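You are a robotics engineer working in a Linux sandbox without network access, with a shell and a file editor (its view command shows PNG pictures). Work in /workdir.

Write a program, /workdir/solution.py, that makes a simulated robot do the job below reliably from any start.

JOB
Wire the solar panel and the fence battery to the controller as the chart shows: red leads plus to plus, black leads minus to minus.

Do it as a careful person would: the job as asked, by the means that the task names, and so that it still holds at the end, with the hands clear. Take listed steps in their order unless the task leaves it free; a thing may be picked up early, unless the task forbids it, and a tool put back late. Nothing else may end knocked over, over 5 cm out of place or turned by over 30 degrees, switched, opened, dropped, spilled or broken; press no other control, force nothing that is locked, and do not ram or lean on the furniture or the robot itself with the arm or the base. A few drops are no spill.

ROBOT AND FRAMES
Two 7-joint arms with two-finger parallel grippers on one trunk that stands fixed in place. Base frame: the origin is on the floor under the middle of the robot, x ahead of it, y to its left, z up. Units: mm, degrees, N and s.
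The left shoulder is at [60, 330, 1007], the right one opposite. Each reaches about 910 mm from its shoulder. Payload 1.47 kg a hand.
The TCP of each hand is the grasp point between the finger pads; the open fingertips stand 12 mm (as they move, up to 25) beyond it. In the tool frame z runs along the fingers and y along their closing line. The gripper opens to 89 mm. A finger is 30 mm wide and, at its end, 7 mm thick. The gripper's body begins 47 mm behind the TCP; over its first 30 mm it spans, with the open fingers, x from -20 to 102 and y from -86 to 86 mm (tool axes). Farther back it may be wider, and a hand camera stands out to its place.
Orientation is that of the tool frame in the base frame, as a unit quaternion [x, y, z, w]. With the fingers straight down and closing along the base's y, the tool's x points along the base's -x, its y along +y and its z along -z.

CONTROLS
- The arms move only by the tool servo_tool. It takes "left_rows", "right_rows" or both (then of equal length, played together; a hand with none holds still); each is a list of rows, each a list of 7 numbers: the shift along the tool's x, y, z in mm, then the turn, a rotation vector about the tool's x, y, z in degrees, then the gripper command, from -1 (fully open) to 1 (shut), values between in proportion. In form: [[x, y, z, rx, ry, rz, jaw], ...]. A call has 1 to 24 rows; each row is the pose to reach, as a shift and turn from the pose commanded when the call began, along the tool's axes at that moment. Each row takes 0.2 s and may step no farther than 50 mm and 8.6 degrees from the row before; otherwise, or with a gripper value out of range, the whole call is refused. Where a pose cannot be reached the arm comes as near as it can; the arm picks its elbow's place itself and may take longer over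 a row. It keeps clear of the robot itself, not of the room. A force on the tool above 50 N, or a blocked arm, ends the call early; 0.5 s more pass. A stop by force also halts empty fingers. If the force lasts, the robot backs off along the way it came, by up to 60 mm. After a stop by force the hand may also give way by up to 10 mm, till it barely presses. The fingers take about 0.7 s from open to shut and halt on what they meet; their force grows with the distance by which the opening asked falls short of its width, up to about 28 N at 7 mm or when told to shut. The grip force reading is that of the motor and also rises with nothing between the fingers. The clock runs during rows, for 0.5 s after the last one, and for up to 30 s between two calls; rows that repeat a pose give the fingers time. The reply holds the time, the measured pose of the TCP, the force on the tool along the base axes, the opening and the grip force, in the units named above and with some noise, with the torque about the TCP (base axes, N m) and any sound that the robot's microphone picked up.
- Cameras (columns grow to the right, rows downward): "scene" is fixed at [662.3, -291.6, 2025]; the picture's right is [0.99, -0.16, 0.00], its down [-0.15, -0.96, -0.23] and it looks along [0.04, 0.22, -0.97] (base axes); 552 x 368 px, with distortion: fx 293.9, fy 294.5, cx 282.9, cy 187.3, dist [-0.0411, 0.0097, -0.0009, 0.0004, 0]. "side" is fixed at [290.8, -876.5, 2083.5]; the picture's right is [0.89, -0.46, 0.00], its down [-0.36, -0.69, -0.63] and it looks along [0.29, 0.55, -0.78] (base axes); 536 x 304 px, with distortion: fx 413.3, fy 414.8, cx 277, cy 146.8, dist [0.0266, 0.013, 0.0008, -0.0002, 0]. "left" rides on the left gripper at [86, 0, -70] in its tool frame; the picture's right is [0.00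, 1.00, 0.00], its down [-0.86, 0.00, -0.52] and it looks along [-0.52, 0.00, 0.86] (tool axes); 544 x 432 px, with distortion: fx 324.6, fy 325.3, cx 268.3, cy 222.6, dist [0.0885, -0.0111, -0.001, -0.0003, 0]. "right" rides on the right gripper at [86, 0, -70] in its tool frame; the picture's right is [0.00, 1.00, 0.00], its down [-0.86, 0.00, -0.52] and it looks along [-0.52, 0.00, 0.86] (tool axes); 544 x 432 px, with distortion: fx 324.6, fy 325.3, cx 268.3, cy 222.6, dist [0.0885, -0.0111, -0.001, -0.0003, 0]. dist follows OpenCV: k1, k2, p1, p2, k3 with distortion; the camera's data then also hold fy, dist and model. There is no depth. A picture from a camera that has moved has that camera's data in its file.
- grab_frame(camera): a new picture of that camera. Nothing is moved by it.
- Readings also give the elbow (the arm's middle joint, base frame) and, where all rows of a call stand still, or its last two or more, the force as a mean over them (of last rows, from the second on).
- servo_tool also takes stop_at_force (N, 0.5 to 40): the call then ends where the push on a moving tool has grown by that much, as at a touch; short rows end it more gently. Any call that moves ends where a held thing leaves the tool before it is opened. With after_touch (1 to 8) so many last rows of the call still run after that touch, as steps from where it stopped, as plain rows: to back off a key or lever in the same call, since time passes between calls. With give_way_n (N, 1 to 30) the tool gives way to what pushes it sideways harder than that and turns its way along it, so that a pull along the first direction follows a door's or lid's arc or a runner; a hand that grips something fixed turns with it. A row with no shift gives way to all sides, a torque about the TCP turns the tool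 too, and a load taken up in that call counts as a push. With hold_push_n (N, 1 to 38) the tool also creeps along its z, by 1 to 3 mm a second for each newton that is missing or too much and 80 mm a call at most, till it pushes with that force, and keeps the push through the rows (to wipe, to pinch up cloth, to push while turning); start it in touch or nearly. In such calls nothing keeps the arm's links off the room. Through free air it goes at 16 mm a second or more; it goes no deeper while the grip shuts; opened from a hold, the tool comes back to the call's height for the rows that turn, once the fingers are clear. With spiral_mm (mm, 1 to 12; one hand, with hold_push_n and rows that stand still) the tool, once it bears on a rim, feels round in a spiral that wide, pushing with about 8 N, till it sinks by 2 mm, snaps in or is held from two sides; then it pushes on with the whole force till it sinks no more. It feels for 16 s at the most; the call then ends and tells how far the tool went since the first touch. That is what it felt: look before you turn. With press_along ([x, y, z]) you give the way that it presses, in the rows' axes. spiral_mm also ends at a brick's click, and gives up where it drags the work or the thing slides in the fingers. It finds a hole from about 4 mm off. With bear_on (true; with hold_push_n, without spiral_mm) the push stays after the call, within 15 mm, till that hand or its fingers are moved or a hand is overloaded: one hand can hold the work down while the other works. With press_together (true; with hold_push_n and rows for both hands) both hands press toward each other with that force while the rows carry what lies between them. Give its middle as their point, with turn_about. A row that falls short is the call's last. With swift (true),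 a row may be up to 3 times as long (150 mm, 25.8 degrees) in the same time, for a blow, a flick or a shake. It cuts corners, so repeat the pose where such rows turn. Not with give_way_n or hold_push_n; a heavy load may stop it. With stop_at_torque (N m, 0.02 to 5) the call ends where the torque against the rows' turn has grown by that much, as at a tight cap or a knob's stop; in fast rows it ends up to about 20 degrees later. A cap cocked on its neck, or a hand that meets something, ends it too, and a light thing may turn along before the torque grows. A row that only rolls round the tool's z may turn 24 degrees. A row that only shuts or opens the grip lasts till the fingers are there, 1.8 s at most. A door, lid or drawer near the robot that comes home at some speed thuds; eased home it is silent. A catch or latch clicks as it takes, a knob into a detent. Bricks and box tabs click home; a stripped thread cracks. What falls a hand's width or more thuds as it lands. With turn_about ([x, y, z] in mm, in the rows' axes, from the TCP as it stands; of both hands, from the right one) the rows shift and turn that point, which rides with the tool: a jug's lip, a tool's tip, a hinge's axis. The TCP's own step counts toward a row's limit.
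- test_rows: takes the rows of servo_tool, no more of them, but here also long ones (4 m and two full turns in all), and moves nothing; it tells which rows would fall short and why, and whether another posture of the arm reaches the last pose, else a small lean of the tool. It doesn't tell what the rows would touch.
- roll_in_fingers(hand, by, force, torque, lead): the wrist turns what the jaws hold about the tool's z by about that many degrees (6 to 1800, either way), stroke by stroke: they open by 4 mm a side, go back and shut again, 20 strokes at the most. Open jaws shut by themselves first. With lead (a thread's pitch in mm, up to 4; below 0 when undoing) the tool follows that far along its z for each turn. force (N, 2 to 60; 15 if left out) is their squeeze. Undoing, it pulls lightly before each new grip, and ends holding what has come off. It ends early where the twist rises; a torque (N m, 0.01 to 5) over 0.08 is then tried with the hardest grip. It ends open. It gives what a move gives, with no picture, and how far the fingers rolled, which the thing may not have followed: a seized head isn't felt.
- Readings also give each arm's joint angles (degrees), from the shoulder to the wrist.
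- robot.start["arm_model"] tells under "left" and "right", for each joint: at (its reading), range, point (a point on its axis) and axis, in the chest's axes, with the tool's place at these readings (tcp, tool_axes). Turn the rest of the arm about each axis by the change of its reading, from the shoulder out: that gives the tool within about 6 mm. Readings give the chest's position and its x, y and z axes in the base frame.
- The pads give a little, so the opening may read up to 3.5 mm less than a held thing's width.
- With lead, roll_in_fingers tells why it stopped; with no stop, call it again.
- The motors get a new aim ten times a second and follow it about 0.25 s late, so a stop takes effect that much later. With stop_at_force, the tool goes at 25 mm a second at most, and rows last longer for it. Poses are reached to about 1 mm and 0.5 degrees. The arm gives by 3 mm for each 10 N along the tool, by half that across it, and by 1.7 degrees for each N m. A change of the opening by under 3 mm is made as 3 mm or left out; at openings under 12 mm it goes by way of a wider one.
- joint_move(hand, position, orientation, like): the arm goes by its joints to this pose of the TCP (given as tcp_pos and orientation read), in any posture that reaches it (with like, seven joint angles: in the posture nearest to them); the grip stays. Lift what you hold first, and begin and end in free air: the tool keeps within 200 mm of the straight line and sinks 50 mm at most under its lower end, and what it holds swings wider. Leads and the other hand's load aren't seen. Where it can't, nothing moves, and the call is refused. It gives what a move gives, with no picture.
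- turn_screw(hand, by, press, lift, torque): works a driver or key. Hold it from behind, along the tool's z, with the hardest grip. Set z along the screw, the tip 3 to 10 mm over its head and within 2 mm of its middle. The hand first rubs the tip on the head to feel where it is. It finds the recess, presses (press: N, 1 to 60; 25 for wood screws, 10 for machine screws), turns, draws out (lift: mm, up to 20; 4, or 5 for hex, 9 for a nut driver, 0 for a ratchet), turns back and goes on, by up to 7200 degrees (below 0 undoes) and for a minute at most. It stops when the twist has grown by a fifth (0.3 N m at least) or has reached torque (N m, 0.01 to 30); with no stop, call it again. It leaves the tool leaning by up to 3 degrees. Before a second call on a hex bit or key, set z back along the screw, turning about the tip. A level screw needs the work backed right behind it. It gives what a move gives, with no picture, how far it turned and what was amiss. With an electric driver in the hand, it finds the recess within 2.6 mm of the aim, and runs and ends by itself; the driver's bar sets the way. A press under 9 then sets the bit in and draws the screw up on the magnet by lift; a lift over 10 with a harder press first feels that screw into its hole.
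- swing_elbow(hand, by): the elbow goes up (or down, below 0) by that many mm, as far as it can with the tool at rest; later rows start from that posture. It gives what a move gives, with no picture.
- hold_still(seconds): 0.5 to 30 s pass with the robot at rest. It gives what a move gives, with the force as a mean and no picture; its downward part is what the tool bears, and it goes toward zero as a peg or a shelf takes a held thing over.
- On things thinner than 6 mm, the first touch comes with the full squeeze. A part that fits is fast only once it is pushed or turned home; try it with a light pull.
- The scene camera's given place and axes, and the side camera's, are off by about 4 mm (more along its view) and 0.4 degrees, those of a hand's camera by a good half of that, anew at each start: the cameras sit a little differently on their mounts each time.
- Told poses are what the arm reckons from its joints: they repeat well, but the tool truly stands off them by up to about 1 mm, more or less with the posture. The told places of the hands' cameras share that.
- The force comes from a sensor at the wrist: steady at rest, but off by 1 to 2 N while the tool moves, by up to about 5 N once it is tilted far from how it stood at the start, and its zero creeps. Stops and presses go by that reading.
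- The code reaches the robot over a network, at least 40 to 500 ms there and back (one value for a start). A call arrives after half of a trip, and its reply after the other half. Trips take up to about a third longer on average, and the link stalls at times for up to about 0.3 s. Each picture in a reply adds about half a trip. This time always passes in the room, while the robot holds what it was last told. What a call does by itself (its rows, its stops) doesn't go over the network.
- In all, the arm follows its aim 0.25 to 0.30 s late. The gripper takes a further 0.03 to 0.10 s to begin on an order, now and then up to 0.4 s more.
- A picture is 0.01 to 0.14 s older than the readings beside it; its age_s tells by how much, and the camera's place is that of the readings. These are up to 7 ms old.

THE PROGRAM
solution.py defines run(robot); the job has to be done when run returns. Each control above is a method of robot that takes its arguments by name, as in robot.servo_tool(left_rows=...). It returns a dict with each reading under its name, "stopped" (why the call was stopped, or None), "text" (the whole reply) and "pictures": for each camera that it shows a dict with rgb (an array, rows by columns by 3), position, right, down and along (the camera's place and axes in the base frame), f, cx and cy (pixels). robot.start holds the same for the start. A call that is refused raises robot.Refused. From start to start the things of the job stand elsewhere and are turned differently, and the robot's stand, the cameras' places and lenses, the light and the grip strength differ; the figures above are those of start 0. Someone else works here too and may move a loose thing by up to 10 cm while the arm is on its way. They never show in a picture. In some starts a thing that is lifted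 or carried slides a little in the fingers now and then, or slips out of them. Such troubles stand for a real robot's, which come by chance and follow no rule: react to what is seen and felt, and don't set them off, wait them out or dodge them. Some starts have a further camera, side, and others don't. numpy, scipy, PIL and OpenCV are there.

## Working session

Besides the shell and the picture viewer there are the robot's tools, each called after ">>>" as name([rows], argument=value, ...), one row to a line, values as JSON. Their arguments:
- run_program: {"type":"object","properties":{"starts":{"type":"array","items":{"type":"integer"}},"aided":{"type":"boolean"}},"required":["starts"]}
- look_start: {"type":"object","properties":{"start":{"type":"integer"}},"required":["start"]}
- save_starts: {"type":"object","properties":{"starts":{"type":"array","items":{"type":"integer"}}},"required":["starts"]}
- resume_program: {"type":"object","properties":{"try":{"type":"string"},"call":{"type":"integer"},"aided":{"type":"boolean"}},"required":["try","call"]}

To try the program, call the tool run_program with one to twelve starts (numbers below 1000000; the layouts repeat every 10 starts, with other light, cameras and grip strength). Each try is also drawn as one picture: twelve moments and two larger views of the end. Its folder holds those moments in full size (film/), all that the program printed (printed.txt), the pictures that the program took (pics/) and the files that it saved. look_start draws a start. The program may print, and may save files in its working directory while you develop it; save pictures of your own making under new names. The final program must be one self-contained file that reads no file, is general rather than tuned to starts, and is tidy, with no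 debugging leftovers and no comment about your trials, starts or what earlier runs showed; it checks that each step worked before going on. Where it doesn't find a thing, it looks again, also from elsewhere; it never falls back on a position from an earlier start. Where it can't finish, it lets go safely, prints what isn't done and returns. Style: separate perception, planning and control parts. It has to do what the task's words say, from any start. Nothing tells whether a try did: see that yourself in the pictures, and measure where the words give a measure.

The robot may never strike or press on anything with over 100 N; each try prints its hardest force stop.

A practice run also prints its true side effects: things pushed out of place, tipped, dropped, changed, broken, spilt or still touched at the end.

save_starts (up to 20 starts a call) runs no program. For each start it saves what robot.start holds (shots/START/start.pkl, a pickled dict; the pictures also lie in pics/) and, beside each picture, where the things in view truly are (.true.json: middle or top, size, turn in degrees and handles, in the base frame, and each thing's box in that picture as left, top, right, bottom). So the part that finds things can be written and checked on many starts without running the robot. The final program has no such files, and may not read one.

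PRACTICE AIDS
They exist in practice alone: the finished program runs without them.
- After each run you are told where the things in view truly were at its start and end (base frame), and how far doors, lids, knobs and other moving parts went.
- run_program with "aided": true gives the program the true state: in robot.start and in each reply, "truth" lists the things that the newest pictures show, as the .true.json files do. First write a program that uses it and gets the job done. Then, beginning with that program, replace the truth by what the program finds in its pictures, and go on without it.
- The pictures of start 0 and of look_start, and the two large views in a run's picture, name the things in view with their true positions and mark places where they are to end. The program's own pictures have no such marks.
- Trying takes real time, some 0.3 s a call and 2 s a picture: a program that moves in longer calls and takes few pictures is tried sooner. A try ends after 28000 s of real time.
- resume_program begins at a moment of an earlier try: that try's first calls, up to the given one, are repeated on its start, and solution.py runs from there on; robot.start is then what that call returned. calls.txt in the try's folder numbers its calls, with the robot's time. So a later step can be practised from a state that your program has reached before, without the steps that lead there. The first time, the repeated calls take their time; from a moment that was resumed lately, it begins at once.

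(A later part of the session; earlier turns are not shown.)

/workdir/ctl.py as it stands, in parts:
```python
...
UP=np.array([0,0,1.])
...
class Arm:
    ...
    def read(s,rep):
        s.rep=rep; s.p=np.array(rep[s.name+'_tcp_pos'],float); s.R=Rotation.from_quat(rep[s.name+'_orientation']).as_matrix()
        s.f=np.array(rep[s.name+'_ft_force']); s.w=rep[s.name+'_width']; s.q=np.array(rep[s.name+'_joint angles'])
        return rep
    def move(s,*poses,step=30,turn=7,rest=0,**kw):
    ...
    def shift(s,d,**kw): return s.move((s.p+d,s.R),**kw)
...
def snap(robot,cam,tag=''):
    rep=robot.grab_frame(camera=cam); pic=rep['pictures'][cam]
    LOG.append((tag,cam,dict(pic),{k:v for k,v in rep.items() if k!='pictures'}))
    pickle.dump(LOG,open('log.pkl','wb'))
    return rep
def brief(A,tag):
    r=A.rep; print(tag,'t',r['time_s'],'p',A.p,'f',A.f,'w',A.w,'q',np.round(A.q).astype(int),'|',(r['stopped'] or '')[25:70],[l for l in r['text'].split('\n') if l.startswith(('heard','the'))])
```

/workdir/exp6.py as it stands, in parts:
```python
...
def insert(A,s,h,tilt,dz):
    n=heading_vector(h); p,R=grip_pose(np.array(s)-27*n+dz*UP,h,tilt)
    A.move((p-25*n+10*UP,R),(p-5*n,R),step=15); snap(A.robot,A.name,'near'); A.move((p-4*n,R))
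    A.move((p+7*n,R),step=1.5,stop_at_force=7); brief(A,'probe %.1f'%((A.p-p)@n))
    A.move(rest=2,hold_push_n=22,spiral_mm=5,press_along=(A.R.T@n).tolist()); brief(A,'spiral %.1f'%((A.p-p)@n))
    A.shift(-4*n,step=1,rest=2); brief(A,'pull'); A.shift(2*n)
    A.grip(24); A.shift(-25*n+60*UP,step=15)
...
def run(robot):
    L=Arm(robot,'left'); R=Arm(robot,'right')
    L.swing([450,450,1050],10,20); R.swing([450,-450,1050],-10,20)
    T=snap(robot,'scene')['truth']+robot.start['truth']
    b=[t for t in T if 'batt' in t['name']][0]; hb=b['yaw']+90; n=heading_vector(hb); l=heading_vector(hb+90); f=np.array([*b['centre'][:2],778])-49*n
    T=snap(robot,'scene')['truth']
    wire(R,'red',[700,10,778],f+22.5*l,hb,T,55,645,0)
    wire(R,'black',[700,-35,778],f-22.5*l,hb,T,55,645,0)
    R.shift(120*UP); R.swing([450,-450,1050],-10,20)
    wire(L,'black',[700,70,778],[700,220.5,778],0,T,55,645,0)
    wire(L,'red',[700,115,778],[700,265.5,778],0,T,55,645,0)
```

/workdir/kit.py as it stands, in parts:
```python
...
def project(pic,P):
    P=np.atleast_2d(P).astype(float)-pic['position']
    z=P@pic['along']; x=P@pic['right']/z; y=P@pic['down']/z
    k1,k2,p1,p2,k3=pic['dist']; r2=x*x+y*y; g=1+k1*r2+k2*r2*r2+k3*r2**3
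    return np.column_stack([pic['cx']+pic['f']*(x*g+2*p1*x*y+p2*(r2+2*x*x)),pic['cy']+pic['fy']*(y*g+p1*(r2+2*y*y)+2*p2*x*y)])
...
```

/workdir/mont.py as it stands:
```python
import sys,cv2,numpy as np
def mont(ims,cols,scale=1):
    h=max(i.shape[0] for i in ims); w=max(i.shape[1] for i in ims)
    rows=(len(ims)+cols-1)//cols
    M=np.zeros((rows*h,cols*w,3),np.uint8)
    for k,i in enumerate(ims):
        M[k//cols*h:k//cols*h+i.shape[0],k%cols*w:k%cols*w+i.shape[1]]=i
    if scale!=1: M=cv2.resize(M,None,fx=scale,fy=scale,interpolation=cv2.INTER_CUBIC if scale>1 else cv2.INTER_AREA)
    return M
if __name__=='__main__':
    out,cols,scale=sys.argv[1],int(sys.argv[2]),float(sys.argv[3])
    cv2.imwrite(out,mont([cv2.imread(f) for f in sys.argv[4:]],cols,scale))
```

View /workdir/runs/010_start1/film.png

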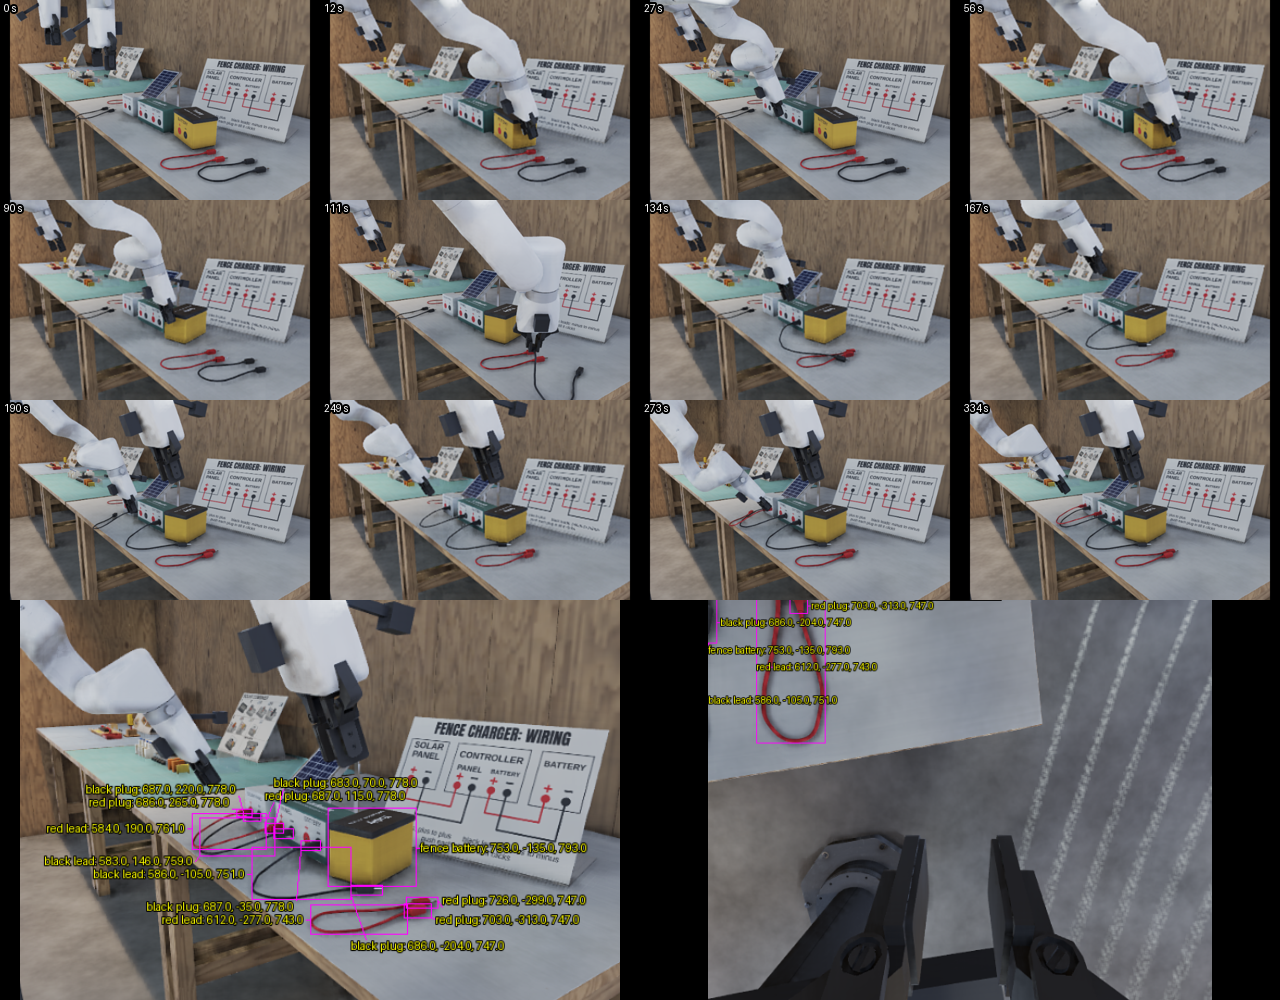

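```bash
cd /workdir && grep -o "'fence battery'[^)]*)" runs/010_start1/printed.txt; grep -n -i "limit\|50" runs/010_start1/calls.txt | head; head -5 runs/010_start1/calls.txt | cut -c1-200
python - <<'E'
s=open('exp6.py').read()
s=s.replace("""    A.move(rest=2,hold_push_n=22,spiral_mm=5,press_along=(A.R.T@n).tolist()); brief(A,'spiral %.1f'%((A.p-p)@n))
""","""    if (A.p-p)@n<2.5:
        A.move(rest=2,hold_push_n=10,spiral_mm=5,press_along=(A.R.T@n).tolist()); brief(A,'spiral %.1f'%((A.p-p)@n))
    for k in range(10):
        A.shift(2*n,step=1,rest=2); brief(A,'   push %.1f'%((A.p-p)@n))
        if 'snap' in A.rep['text'] or -A.f@n>30: break
    print([(t['centre'],t['yaw']) for t in snap(A.robot,A.name,'in')['truth'] if 'batt' in t['name']])
""")
s=s.replace("T,55,645,0","T,30,645,0")
s=s[:s.index("    R.shift(120*UP)")]
open('exp6.py','w').write(s)
E
cat ctl.py exp6.py > solution.py
```

```text
'fence battery', [753.0, -135.0, 793.0], -163.0)
'fence battery', [753.0, -135.0, 793.0], -162.0)
'fence battery', [753.0, -135.0, 793.0], -162.0)
'fence battery', [753.0, -135.0, 793.0], -162.0)
27:27 50.6 s servo_tool
50:50 97.5 s grab_frame
150:150 275.5 s servo_tool
1 3.4 s joint_move
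2 6.9 s joint_move
3 7.1 s grab_frame
4 7.3 s grab_frame
5 8.3 s servo_tool
```

>>> run_program(starts=[9], aided=true)

```text
start 9: the program crashed; ended at 7 s after 3 calls; force stops 0; side effects: none; picture: runs/011_start9/film.png
truly, at the start (base frame, mm): red lead middle [615.0, 555.0, 743.0]; red plug middle [725.0, 570.0, 747.0], turned -96.0 degrees; red plug middle [719.0, 516.0, 747.0], turned -96.0 degrees; black lead middle [625.0, 337.0, 743.0]; black plug middle [710.0, 409.0, 747.0], turned -63.0 degrees; black plug middle [734.0, 361.0, 747.0], turned -63.0 degrees; red lead middle [547.0, -276.0, 743.0]; red plug middle [635.0, -208.0, 747.0], turned -66.0 degrees; red plug middle [657.0, -257.0, 747.0], turned -66.0 degrees; black lead middle [786.0, -461.0, 743.0]; black plug middle [881.0, -403.0, 747.0], turned -72.0 degrees; black plug middle [897.0, -454.0, 747.0], turned -72.0 degrees
truly, at the end (base frame, mm): red lead middle [615.0, 555.0, 743.0]; red plug middle [725.0, 570.0, 747.0], turned -96.0 degrees; red plug middle [719.0, 516.0, 747.0], turned -96.0 degrees; black lead middle [625.0, 337.0, 743.0]; black plug middle [710.0, 409.0, 747.0], turned -63.0 degrees; black plug middle [734.0, 361.0, 747.0], turned -63.0 degrees; red lead middle [547.0, -276.0, 743.0]; red plug middle [635.0, -208.0, 747.0], turned -66.0 degrees; red plug middle [657.0, -257.0, 747.0], turned -66.0 degrees; black lead middle [786.0, -461.0, 743.0]; black plug middle [881.0, -403.0, 747.0], turned -72.0 degrees; black plug middle [897.0, -454.0, 747.0], turned -72.0 degrees
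Traceback (most recent call last):
  File "solution.py", line 90, in run
    b=[t for t in T if 'batt' in t['name']][0]; hb=b['yaw']+90; n=heading_vector(hb); l=heading_vector(hb+90); f=np.array([*b['centre'][:2],778])-49*n
      ~~~~~~~~~~~~~~~~~~~~~~~~~~~~~~~~~~~~~^^^
IndexError: list index out of range
```

```bash
cd /workdir && cut -c1-170 runs/011_start9/printed.txt | head -40
```

```text
Traceback (most recent call last):
  File "solution.py", line 90, in run
    b=[t for t in T if 'batt' in t['name']][0]; hb=b['yaw']+90; n=heading_vector(hb); l=heading_vector(hb+90); f=np.array([*b['centre'][:2],778])-49*n
      ~~~~~~~~~~~~~~~~~~~~~~~~~~~~~~~~~~~~~^^^
IndexError: list index out of range
```

```bash
cd /workdir && sed -i "s/T=snap(robot,'scene')\['truth'\]+robot.start\['truth'\]/T=look_at(R,[650,-200],'b')/; s/^    T=snap(robot,'scene')\['truth'\]$/    T=look_at(R,[750,-330],'b')/" exp6.py && cat ctl.py exp6.py > solution.py
```

```text
(no output)
```

>>> run_program(starts=[9], aided=true)

```text
start 9: the program ran to its end; ended at 183 s after 116 calls; force stops 0; side effects: none; picture: runs/012_start9/film.png
truly, at the start (base frame, mm): red lead middle [615.0, 555.0, 743.0]; red plug middle [725.0, 570.0, 747.0], turned -96.0 degrees; red plug middle [719.0, 516.0, 747.0], turned -96.0 degrees; black lead middle [625.0, 337.0, 743.0]; black plug middle [710.0, 409.0, 747.0], turned -63.0 degrees; black plug middle [734.0, 361.0, 747.0], turned -63.0 degrees; red lead middle [547.0, -276.0, 743.0]; red plug middle [635.0, -208.0, 747.0], turned -66.0 degrees; red plug middle [657.0, -257.0, 747.0], turned -66.0 degrees; black lead middle [786.0, -461.0, 743.0]; black plug middle [881.0, -403.0, 747.0], turned -72.0 degrees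; black plug middle [897.0, -454.0, 747.0], turned -72.0 degrees
truly, at the end (base frame, mm): red lead middle [615.0, 555.0, 743.0]; red plug middle [725.0, 570.0, 747.0], turned -96.0 degrees; red plug middle [719.0, 516.0, 747.0], turned -96.0 degrees; black lead middle [625.0, 337.0, 743.0]; black plug middle [710.0, 409.0, 747.0], turned -63.0 degrees; black plug middle [734.0, 361.0, 747.0], turned -63.0 degrees; red lead middle [596.0, -70.0, 760.0]; red plug middle [686.0, 10.0, 778.0], turned -90.0 degrees; red plug middle [710.0, -139.0, 778.0], turned -90.0 degrees; black lead middle [596.0, -115.0, 761.0]; black plug middle [686.0, -35.0, 778.0], turned -90.0 degrees; black plug middle [711.0, -184.0, 778.0], turned -90.0 degrees; fence battery middle [771.0, -162.0, 793.0], turned -90.0 degrees
-56.0)]
   tow 3 [([645.0, -35.0, 805.0], 0.0), ([601.0, -234.0, 747.0], -55.0)]
probe 5.2 t 126.6 p [658.3 -34.9 801.1] f [-5.1 -0.9 -0.1] w 14.1 q [ 71  51 -41 108  46   0   4] |  []
   push 7.9 t 128.3 p [661.  -34.9 801.2] f [-3.8 -1.1 -0.2] w 14.1 q [ 71  52 -41 107  46   0   4] |  []
   push 8.4 t 129.8 p [661.5 -34.9 801.4] f [-6.9 -1.9  0.6] w 14.1 q [ 71  52 -41 107  46   1   4] |  []
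   push 9.3 t 131.4 p [662.4 -34.7 801.2] f [-9.6 -2.7  1.6] w 14.1 q [ 71  52 -42 106  46   1   5] |  []
   push 10.0 t 132.9 p [663.1 -34.8 801.5] f [-12.4  -2.7   2.2] w 14.1 q [ 71  52 -42 106  46   1   5] |  []
   push 13.7 t 134.5 p [666.8 -34.9 801.3] f [-9.5 -1.3  1.7] w 14.1 q [ 70  52 -41 106  46   1   4] |  ['heard: snap']
[([771.0, -162.0, 793.0], -90.0)]
pull t 136.8 p [666.7 -35.  801.1] f [-0.6  0.3 -2.5] w 14.1 q [ 70  52 -41 106  46   0   4] |  []
second [([601.0, -232.0, 747.0], -60.0, 90)]
touch -1.6 t 151.4 p [ 594.1 -218.3  768.5] f [ 0.2 -0.4  0.1] w 31.2 q [ 76  58 -65 112  48  43  50] | hand): the force on the tool changed by as mu []
shut t 154.8 p [ 593.6 -219.3  769.6] f [-0.2 -0.3  0.1] w 14.1 q [ 76  58 -65 113  48  43  50] |  []
probe 5.3 t 162.9 p [ 685.7 -183.9  800.4] f [-4.4  1.2 -0.2] w 14.1 q [ 54  46 -45 102  48  30 -15] |  []
   push 6.1 t 164.4 p [ 686.5 -183.9  800.5] f [-6.2  0.8  0.4] w 14.1 q [ 54  46 -45 102  48  31 -15] |  []
   push 8.8 t 166.0 p [ 689.2 -183.7  800.5] f [-4.6  1.5  0. ] w 14.1 q [ 53  46 -44 101  48  31 -15] |  []
   push 9.5 t 167.6 p [ 689.9 -184.   800.5] f [-7.3  0.9  1.1] w 14.1 q [ 53  47 -44 101  48  31 -15] |  []
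   push 10.7 t 169.1 p [ 691.1 -183.9  800.5] f [-11.8   0.7   2.7] w 14.1 q [ 53  47 -44 100  48  32 -15] |  []
   push 11.6 t 170.7 p [ 692.  -183.9  800.5] f [-15.4   0.2   3.8] w 14.1 q [ 53  47 -44 100  48  32 -15] |  []
   push 15.5 t 172.3 p [ 695.9 -183.8  800.6] f [-10.2   0.6   1.9] w 14.1 q [ 52  47 -44  99  48  32 -15] |  ['heard: snap']
[([771.0, -162.0, 793.0], -90.0)]
pull t 174.6 p [ 695.8 -183.8  800.4] f [ 1.8  1.7 -2.6] w 14.1 q [ 52  47 -44 100  48  31 -15] |  []
[('red plug', [725.0, 570.0, 747.0], -96.0), ('red plug', [719.0, 516.0, 747.0], -96.0), ('black plug', [710.0, 409.0, 747.0], -63.0), ('black plug', [734.0, 361.0, 747.0], -63.0), ('red plug', [686.0, 10.0, 778.0], -90.0), ('red plug', [710.0, -139.0, 778.0], -90.0), ('black plug', [686.0, -35.0, 778.0], -90.0), ('black plug', [711.0, -184.0, 778.0], -90.0), ('fence battery', [771.0, -162.0, 793.0], -90.0)]
```

```bash
cd /workdir && cut -c1-170 runs/012_start9/printed.txt | head -40
```

```text
touch -1.2 t 23.7 p [ 621.6 -214.9  768.9] f [-0.1 -0.4  0.7] w 30.8 q [-15  32  24 121 -29  12   6] | and): the force on the tool changed by as muc []
shut t 26.9 p [ 620.8 -214.5  770.1] f [ 0.3 -0.7  0.3] w 14.1 q [-15  32  24 121 -29  12   6] |  []
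   tow 1 [([645.0, -177.0, 812.0], 30.0), ([658.0, -256.0, 747.0], 16.0)]
   tow 2 [([646.0, 10.0, 812.0], 30.0), ([654.0, -229.0, 747.0], -45.0)]
   tow 3 [([645.0, 11.0, 805.0], 0.0), ([628.0, -177.0, 747.0], -44.0)]
probe 5.6 t 40.4 p [664.   10.8 801.1] f [-2.7  0.9  0.4] w 14.1 q [ 22  45  12  86 -33  36  54] |  []
   push 6.6 t 42.0 p [665.   10.8 801.3] f [-4.4  0.7  1.1] w 14.1 q [ 22  45  13  86 -32  37  54] |  []
   push 7.5 t 43.5 p [665.9  11.  801.3] f [-7.9 -0.9  2.1] w 14.1 q [ 22  46  13  85 -32  37  53] |  []
   push 8.4 t 45.1 p [666.8  11.1 801.3] f [-11.1  -2.5   3.2] w 14.1 q [ 22  46  13  84 -32  38  53] |  []
   push 8.9 t 46.7 p [667.3  11.1 801.4] f [-13.3  -2.7   3.8] w 14.1 q [ 22  46  13  84 -32  38  53] |  []
   push 13.0 t 48.3 p [671.4  11.  801.1] f [-9.  -0.4  2.1] w 14.1 q [ 22  46  13  83 -32  38  53] |  ['heard: snap']
[([771.0, -162.0, 793.0], -90.0)]
pull t 50.6 p [671.3  10.8 800.9] f [-0.7  2.6 -0.9] w 14.1 q [ 22  46  12  84 -32  37  53] |  []
second [([628.0, -175.0, 747.0], -49.0, 90)]
touch -1.4 t 64.1 p [ 617.8 -163.4  768.7] f [-0.1 -0.4  0.5] w 30.8 q [ 17  34   4 106 -36  38  98] | and): the force on the tool changed by as muc []
shut t 66.7 p [ 618.5 -163.9  769.6] f [-0.6 -0.2  0.1] w 14.1 q [ 17  34   4 106 -36  38  98] |  []
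probe 5.7 t 74.9 p [ 686.1 -139.   800.1] f [-2.9 -0.3 -0.9] w 14.1 q [  4  38  16 100 -33  27  42] |  []
   push 6.5 t 76.5 p [ 686.9 -139.1  800.3] f [-5.4 -0.6 -0.3] w 14.1 q [  4  38  16 100 -33  27  42] |  []
   push 9.4 t 78.0 p [ 689.8 -139.1  800.1] f [-4.2 -0.4 -0.7] w 14.1 q [  4  38  16  99 -33  28  41] |  []
   push 10.4 t 79.6 p [ 690.8 -139.2  800.1] f [-6.7 -1.2  0.1] w 14.1 q [  4  39  16  99 -33  28  41] |  []
   push 10.8 t 81.2 p [ 691.2 -139.2  800.3] f [-9.4 -1.4  1. ] w 14.1 q [  3  39  16  98 -33  28  41] |  []
   push 11.7 t 82.8 p [ 692.1 -139.1  800.3] f [-12.5  -2.5   2.8] w 14.1 q [  4  39  16  98 -32  28  41] |  []
   push 16.9 t 84.3 p [ 697.3 -139.   801.1] f [-7.  -1.4  1.3] w 14.1 q [  4  40  16  97 -32  28  41] |  ['heard: snap']
[([771.0, -162.0, 793.0], -90.0)]
pull t 86.6 p [ 697.1 -139.1  800.9] f [ 2.1  0.7 -2.2] w 14.1 q [  4  39  16  98 -33  28  41] |  []
[('red plug', [725.0, 570.0, 747.0], -96.0), ('red plug', [719.0, 516.0, 747.0], -96.0), ('black plug', [710.0, 409.0, 747.0], -63.0), ('black plug', [734.0, 361.0, 747.0
touch -1.2 t 104.8 p [ 862.4 -409.6  768.9] f [-0.5 -0.7  0.9] w 31.2 q [-30  72  36  65 -22  14 -26] | and): the force on the tool changed by as muc []
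shut t 108.1 p [ 862.2 -409.7  770.1] f [-0.2 -0.7  1.1] w 14.1 q [-30  72  36  65 -22  14 -26] |  []
   tow 1 [([645.0, -372.0, 813.0], 30.0), ([731.0, -460.0, 747.0], 10.0)]
   tow 2 [([644.0, -36.0, 813.0], 30.0), ([616.0, -286.0, 747.0], -56.0)]
   tow 3 [([645.0, -35.0, 805.0], 0.0), ([601.0, -234.0, 747.0], -55.0)]
probe 5.2 t 126.6 p [658.3 -34.9 801.1] f [-5.1 -0.9 -0.1] w 14.1 q [ 71  51 -41 108  46   0   4] |  []
   push 7.9 t 128.3 p [661.  -34.9 801.2] f [-3.8 -1.1 -0.2] w 14.1 q [ 71  52 -41 107  46   0   4] |  []
   push 8.4 t 129.8 p [661.5 -34.9 801.4] f [-6.9 -1.9  0.6] w 14.1 q [ 71  52 -41 107  46   1   4] |  []
   push 9.3 t 131.4 p [662.4 -34.7 801.2] f [-9.6 -2.7  1.6] w 14.1 q [ 71  52 -42 106  46   1   5] |  []
   push 10.0 t 132.9 p [663.1 -34.8 801.5] f [-12.4  -2.7   2.2] w 14.1 q [ 71  52 -42 106  46   1   5] |  []
   push 13.7 t 134.5 p [666.8 -34.9 801.3] f [-9.5 -1.3  1.7] w 14.1 q [ 70  52 -41 106  46   1   4] |  ['heard: snap']
[([771.0, -162.0, 793.0], -90.0)]
pull t 136.8 p [666.7 -35.  801.1] f [-0.6  0.3 -2.5] w 14.1 q [ 70  52 -41 106  46   0   4] |  []
second [([601.0, -232.0, 747.0], -60.0, 90)]
```

```bash
cd /workdir && python - <<'E'
import pickle,numpy as np,cv2,glob
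from mont import mont
ims=[]
for d in ['009_start20','009_start24','009_start8']:
    L=pickle.load(open(f'runs/{d}/log.pkl','rb'))
    for tag,cam,pic,rep in L:
        if tag in('dev',): ims.append(cv2.rotate(pic['rgb'][...,::-1].copy(),cv2.ROTATE_180)[100:])
cv2.imwrite('view/a.png',mont(ims,4,0.8))
ims=[]
for d in ['010_start1','012_start9']:
    L=pickle.load(open(f'runs/{d}/log.pkl','rb'))
    for tag,cam,pic,rep in L:
        if tag in('near',): ims.append(pic['rgb'][...,::-1].copy()[:330,100:440])
cv2.imwrite('view/b.png',mont(ims[2:],5,1))
E
```

```text
(no output)
```

View /workdir/view/a.png

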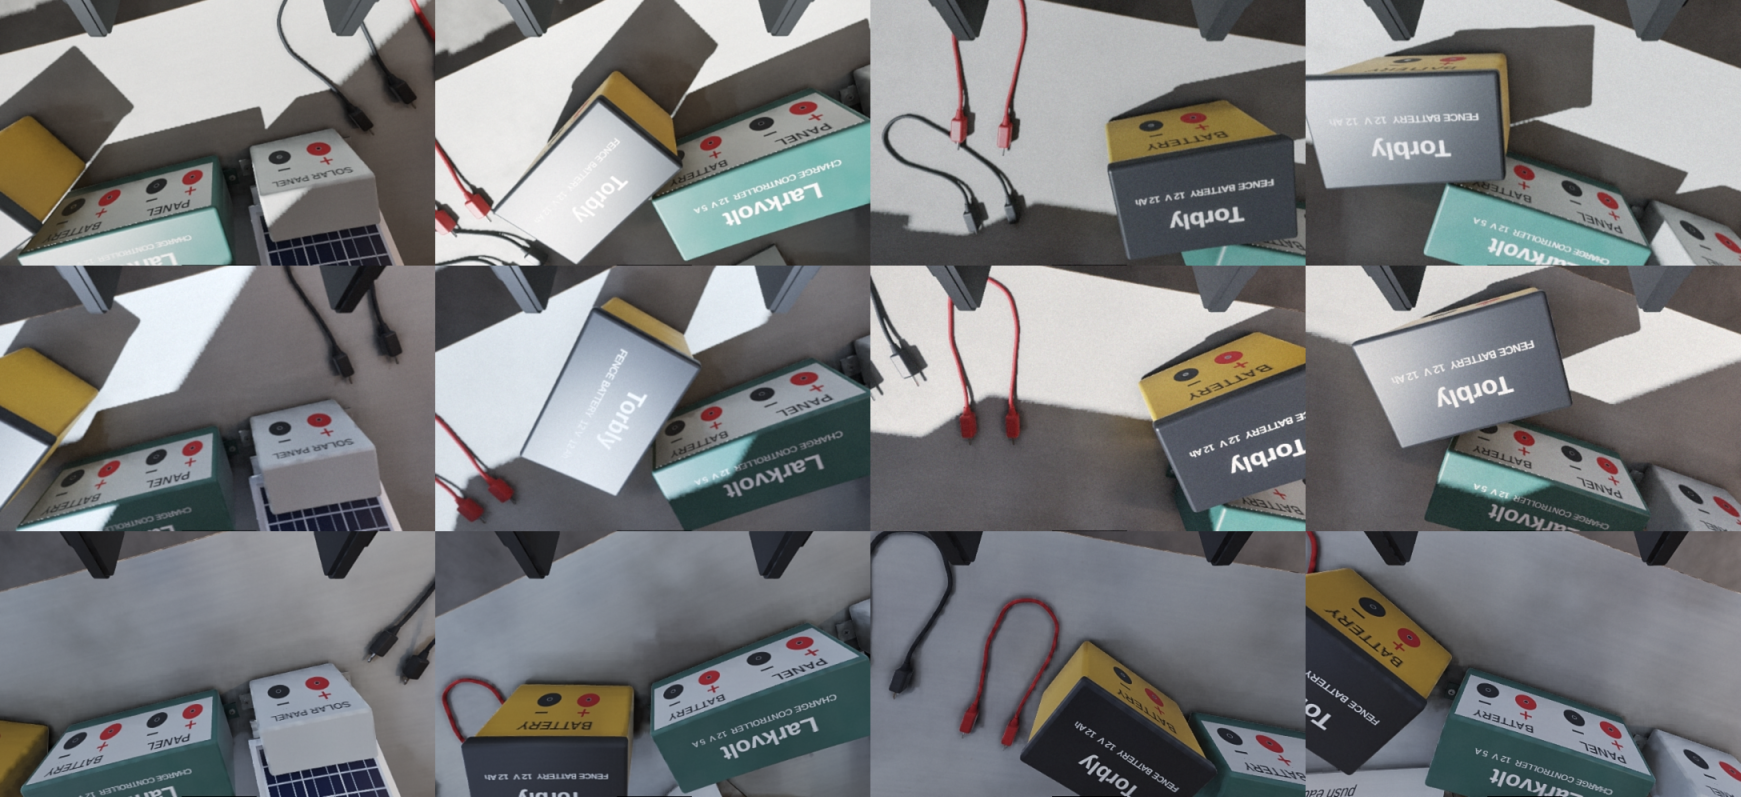

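View /workdir/view/b.png

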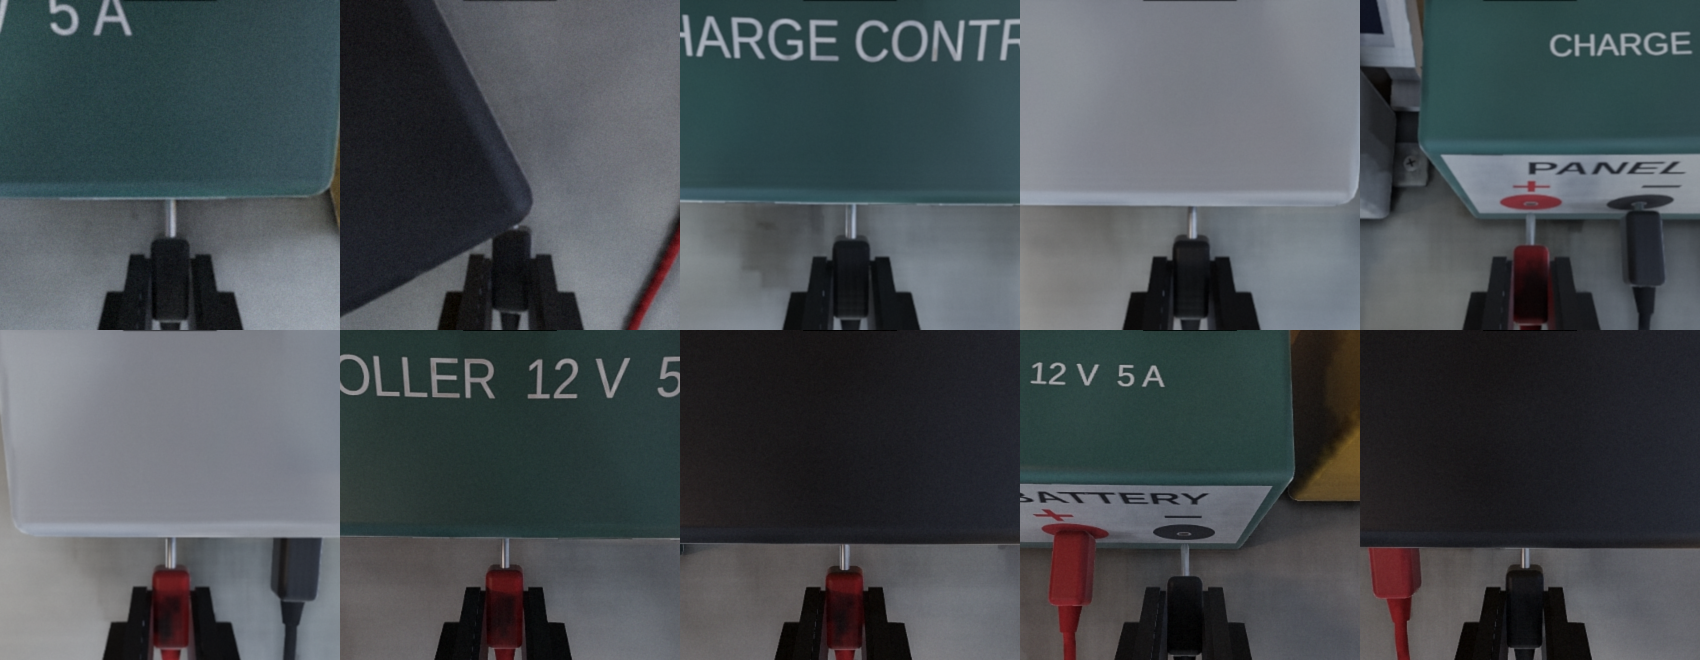

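```bash
cd /workdir && python - <<'E'
import pickle,numpy as np,cv2,glob
from kit import *
from mont import mont
ims=[]
for d in ['009_start20','009_start24','006_start2','006_start3','009_start500053','009_start19','009_start8']:
    L=pickle.load(open(f'runs/{d}/log.pkl','rb'))
    for tag,cam,pic,rep in L:
        if tag not in('close','top'): continue
        for t in rep['truth']:
            if t['name']!='black plug' or (t['centre'][1]>0)!=(cam=='left'): continue
            c=np.array(t['centre'],float); X,Y=np.meshgrid(np.arange(36,-44,-.5),np.arange(30,-30,-.5),indexing='ij')
            P=np.stack([X+c[0],Y+c[1],X*0+752],-1).reshape(-1,3); uv=project(pic,P)
            if uv.min()<0 or uv[:,0].max()>543 or uv[:,1].max()>330: continue
            im=cv2.remap(pic['rgb'],uv[:,0].reshape(X.shape).astype('f4'),uv[:,1].reshape(X.shape).astype('f4'),cv2.INTER_CUBIC)[...,::-1].copy()
            if np.percentile(im,90)>170 or (d=='009_start8' and cam=='left'):
                cv2.putText(im,d[9:]+tag[0],(2,12),0,0.45,(0,0,255),1); ims.append(im)
print(len(ims))
cv2.imwrite('view/a.png',mont(ims[:56],14,1))
E
```

```text
35
```

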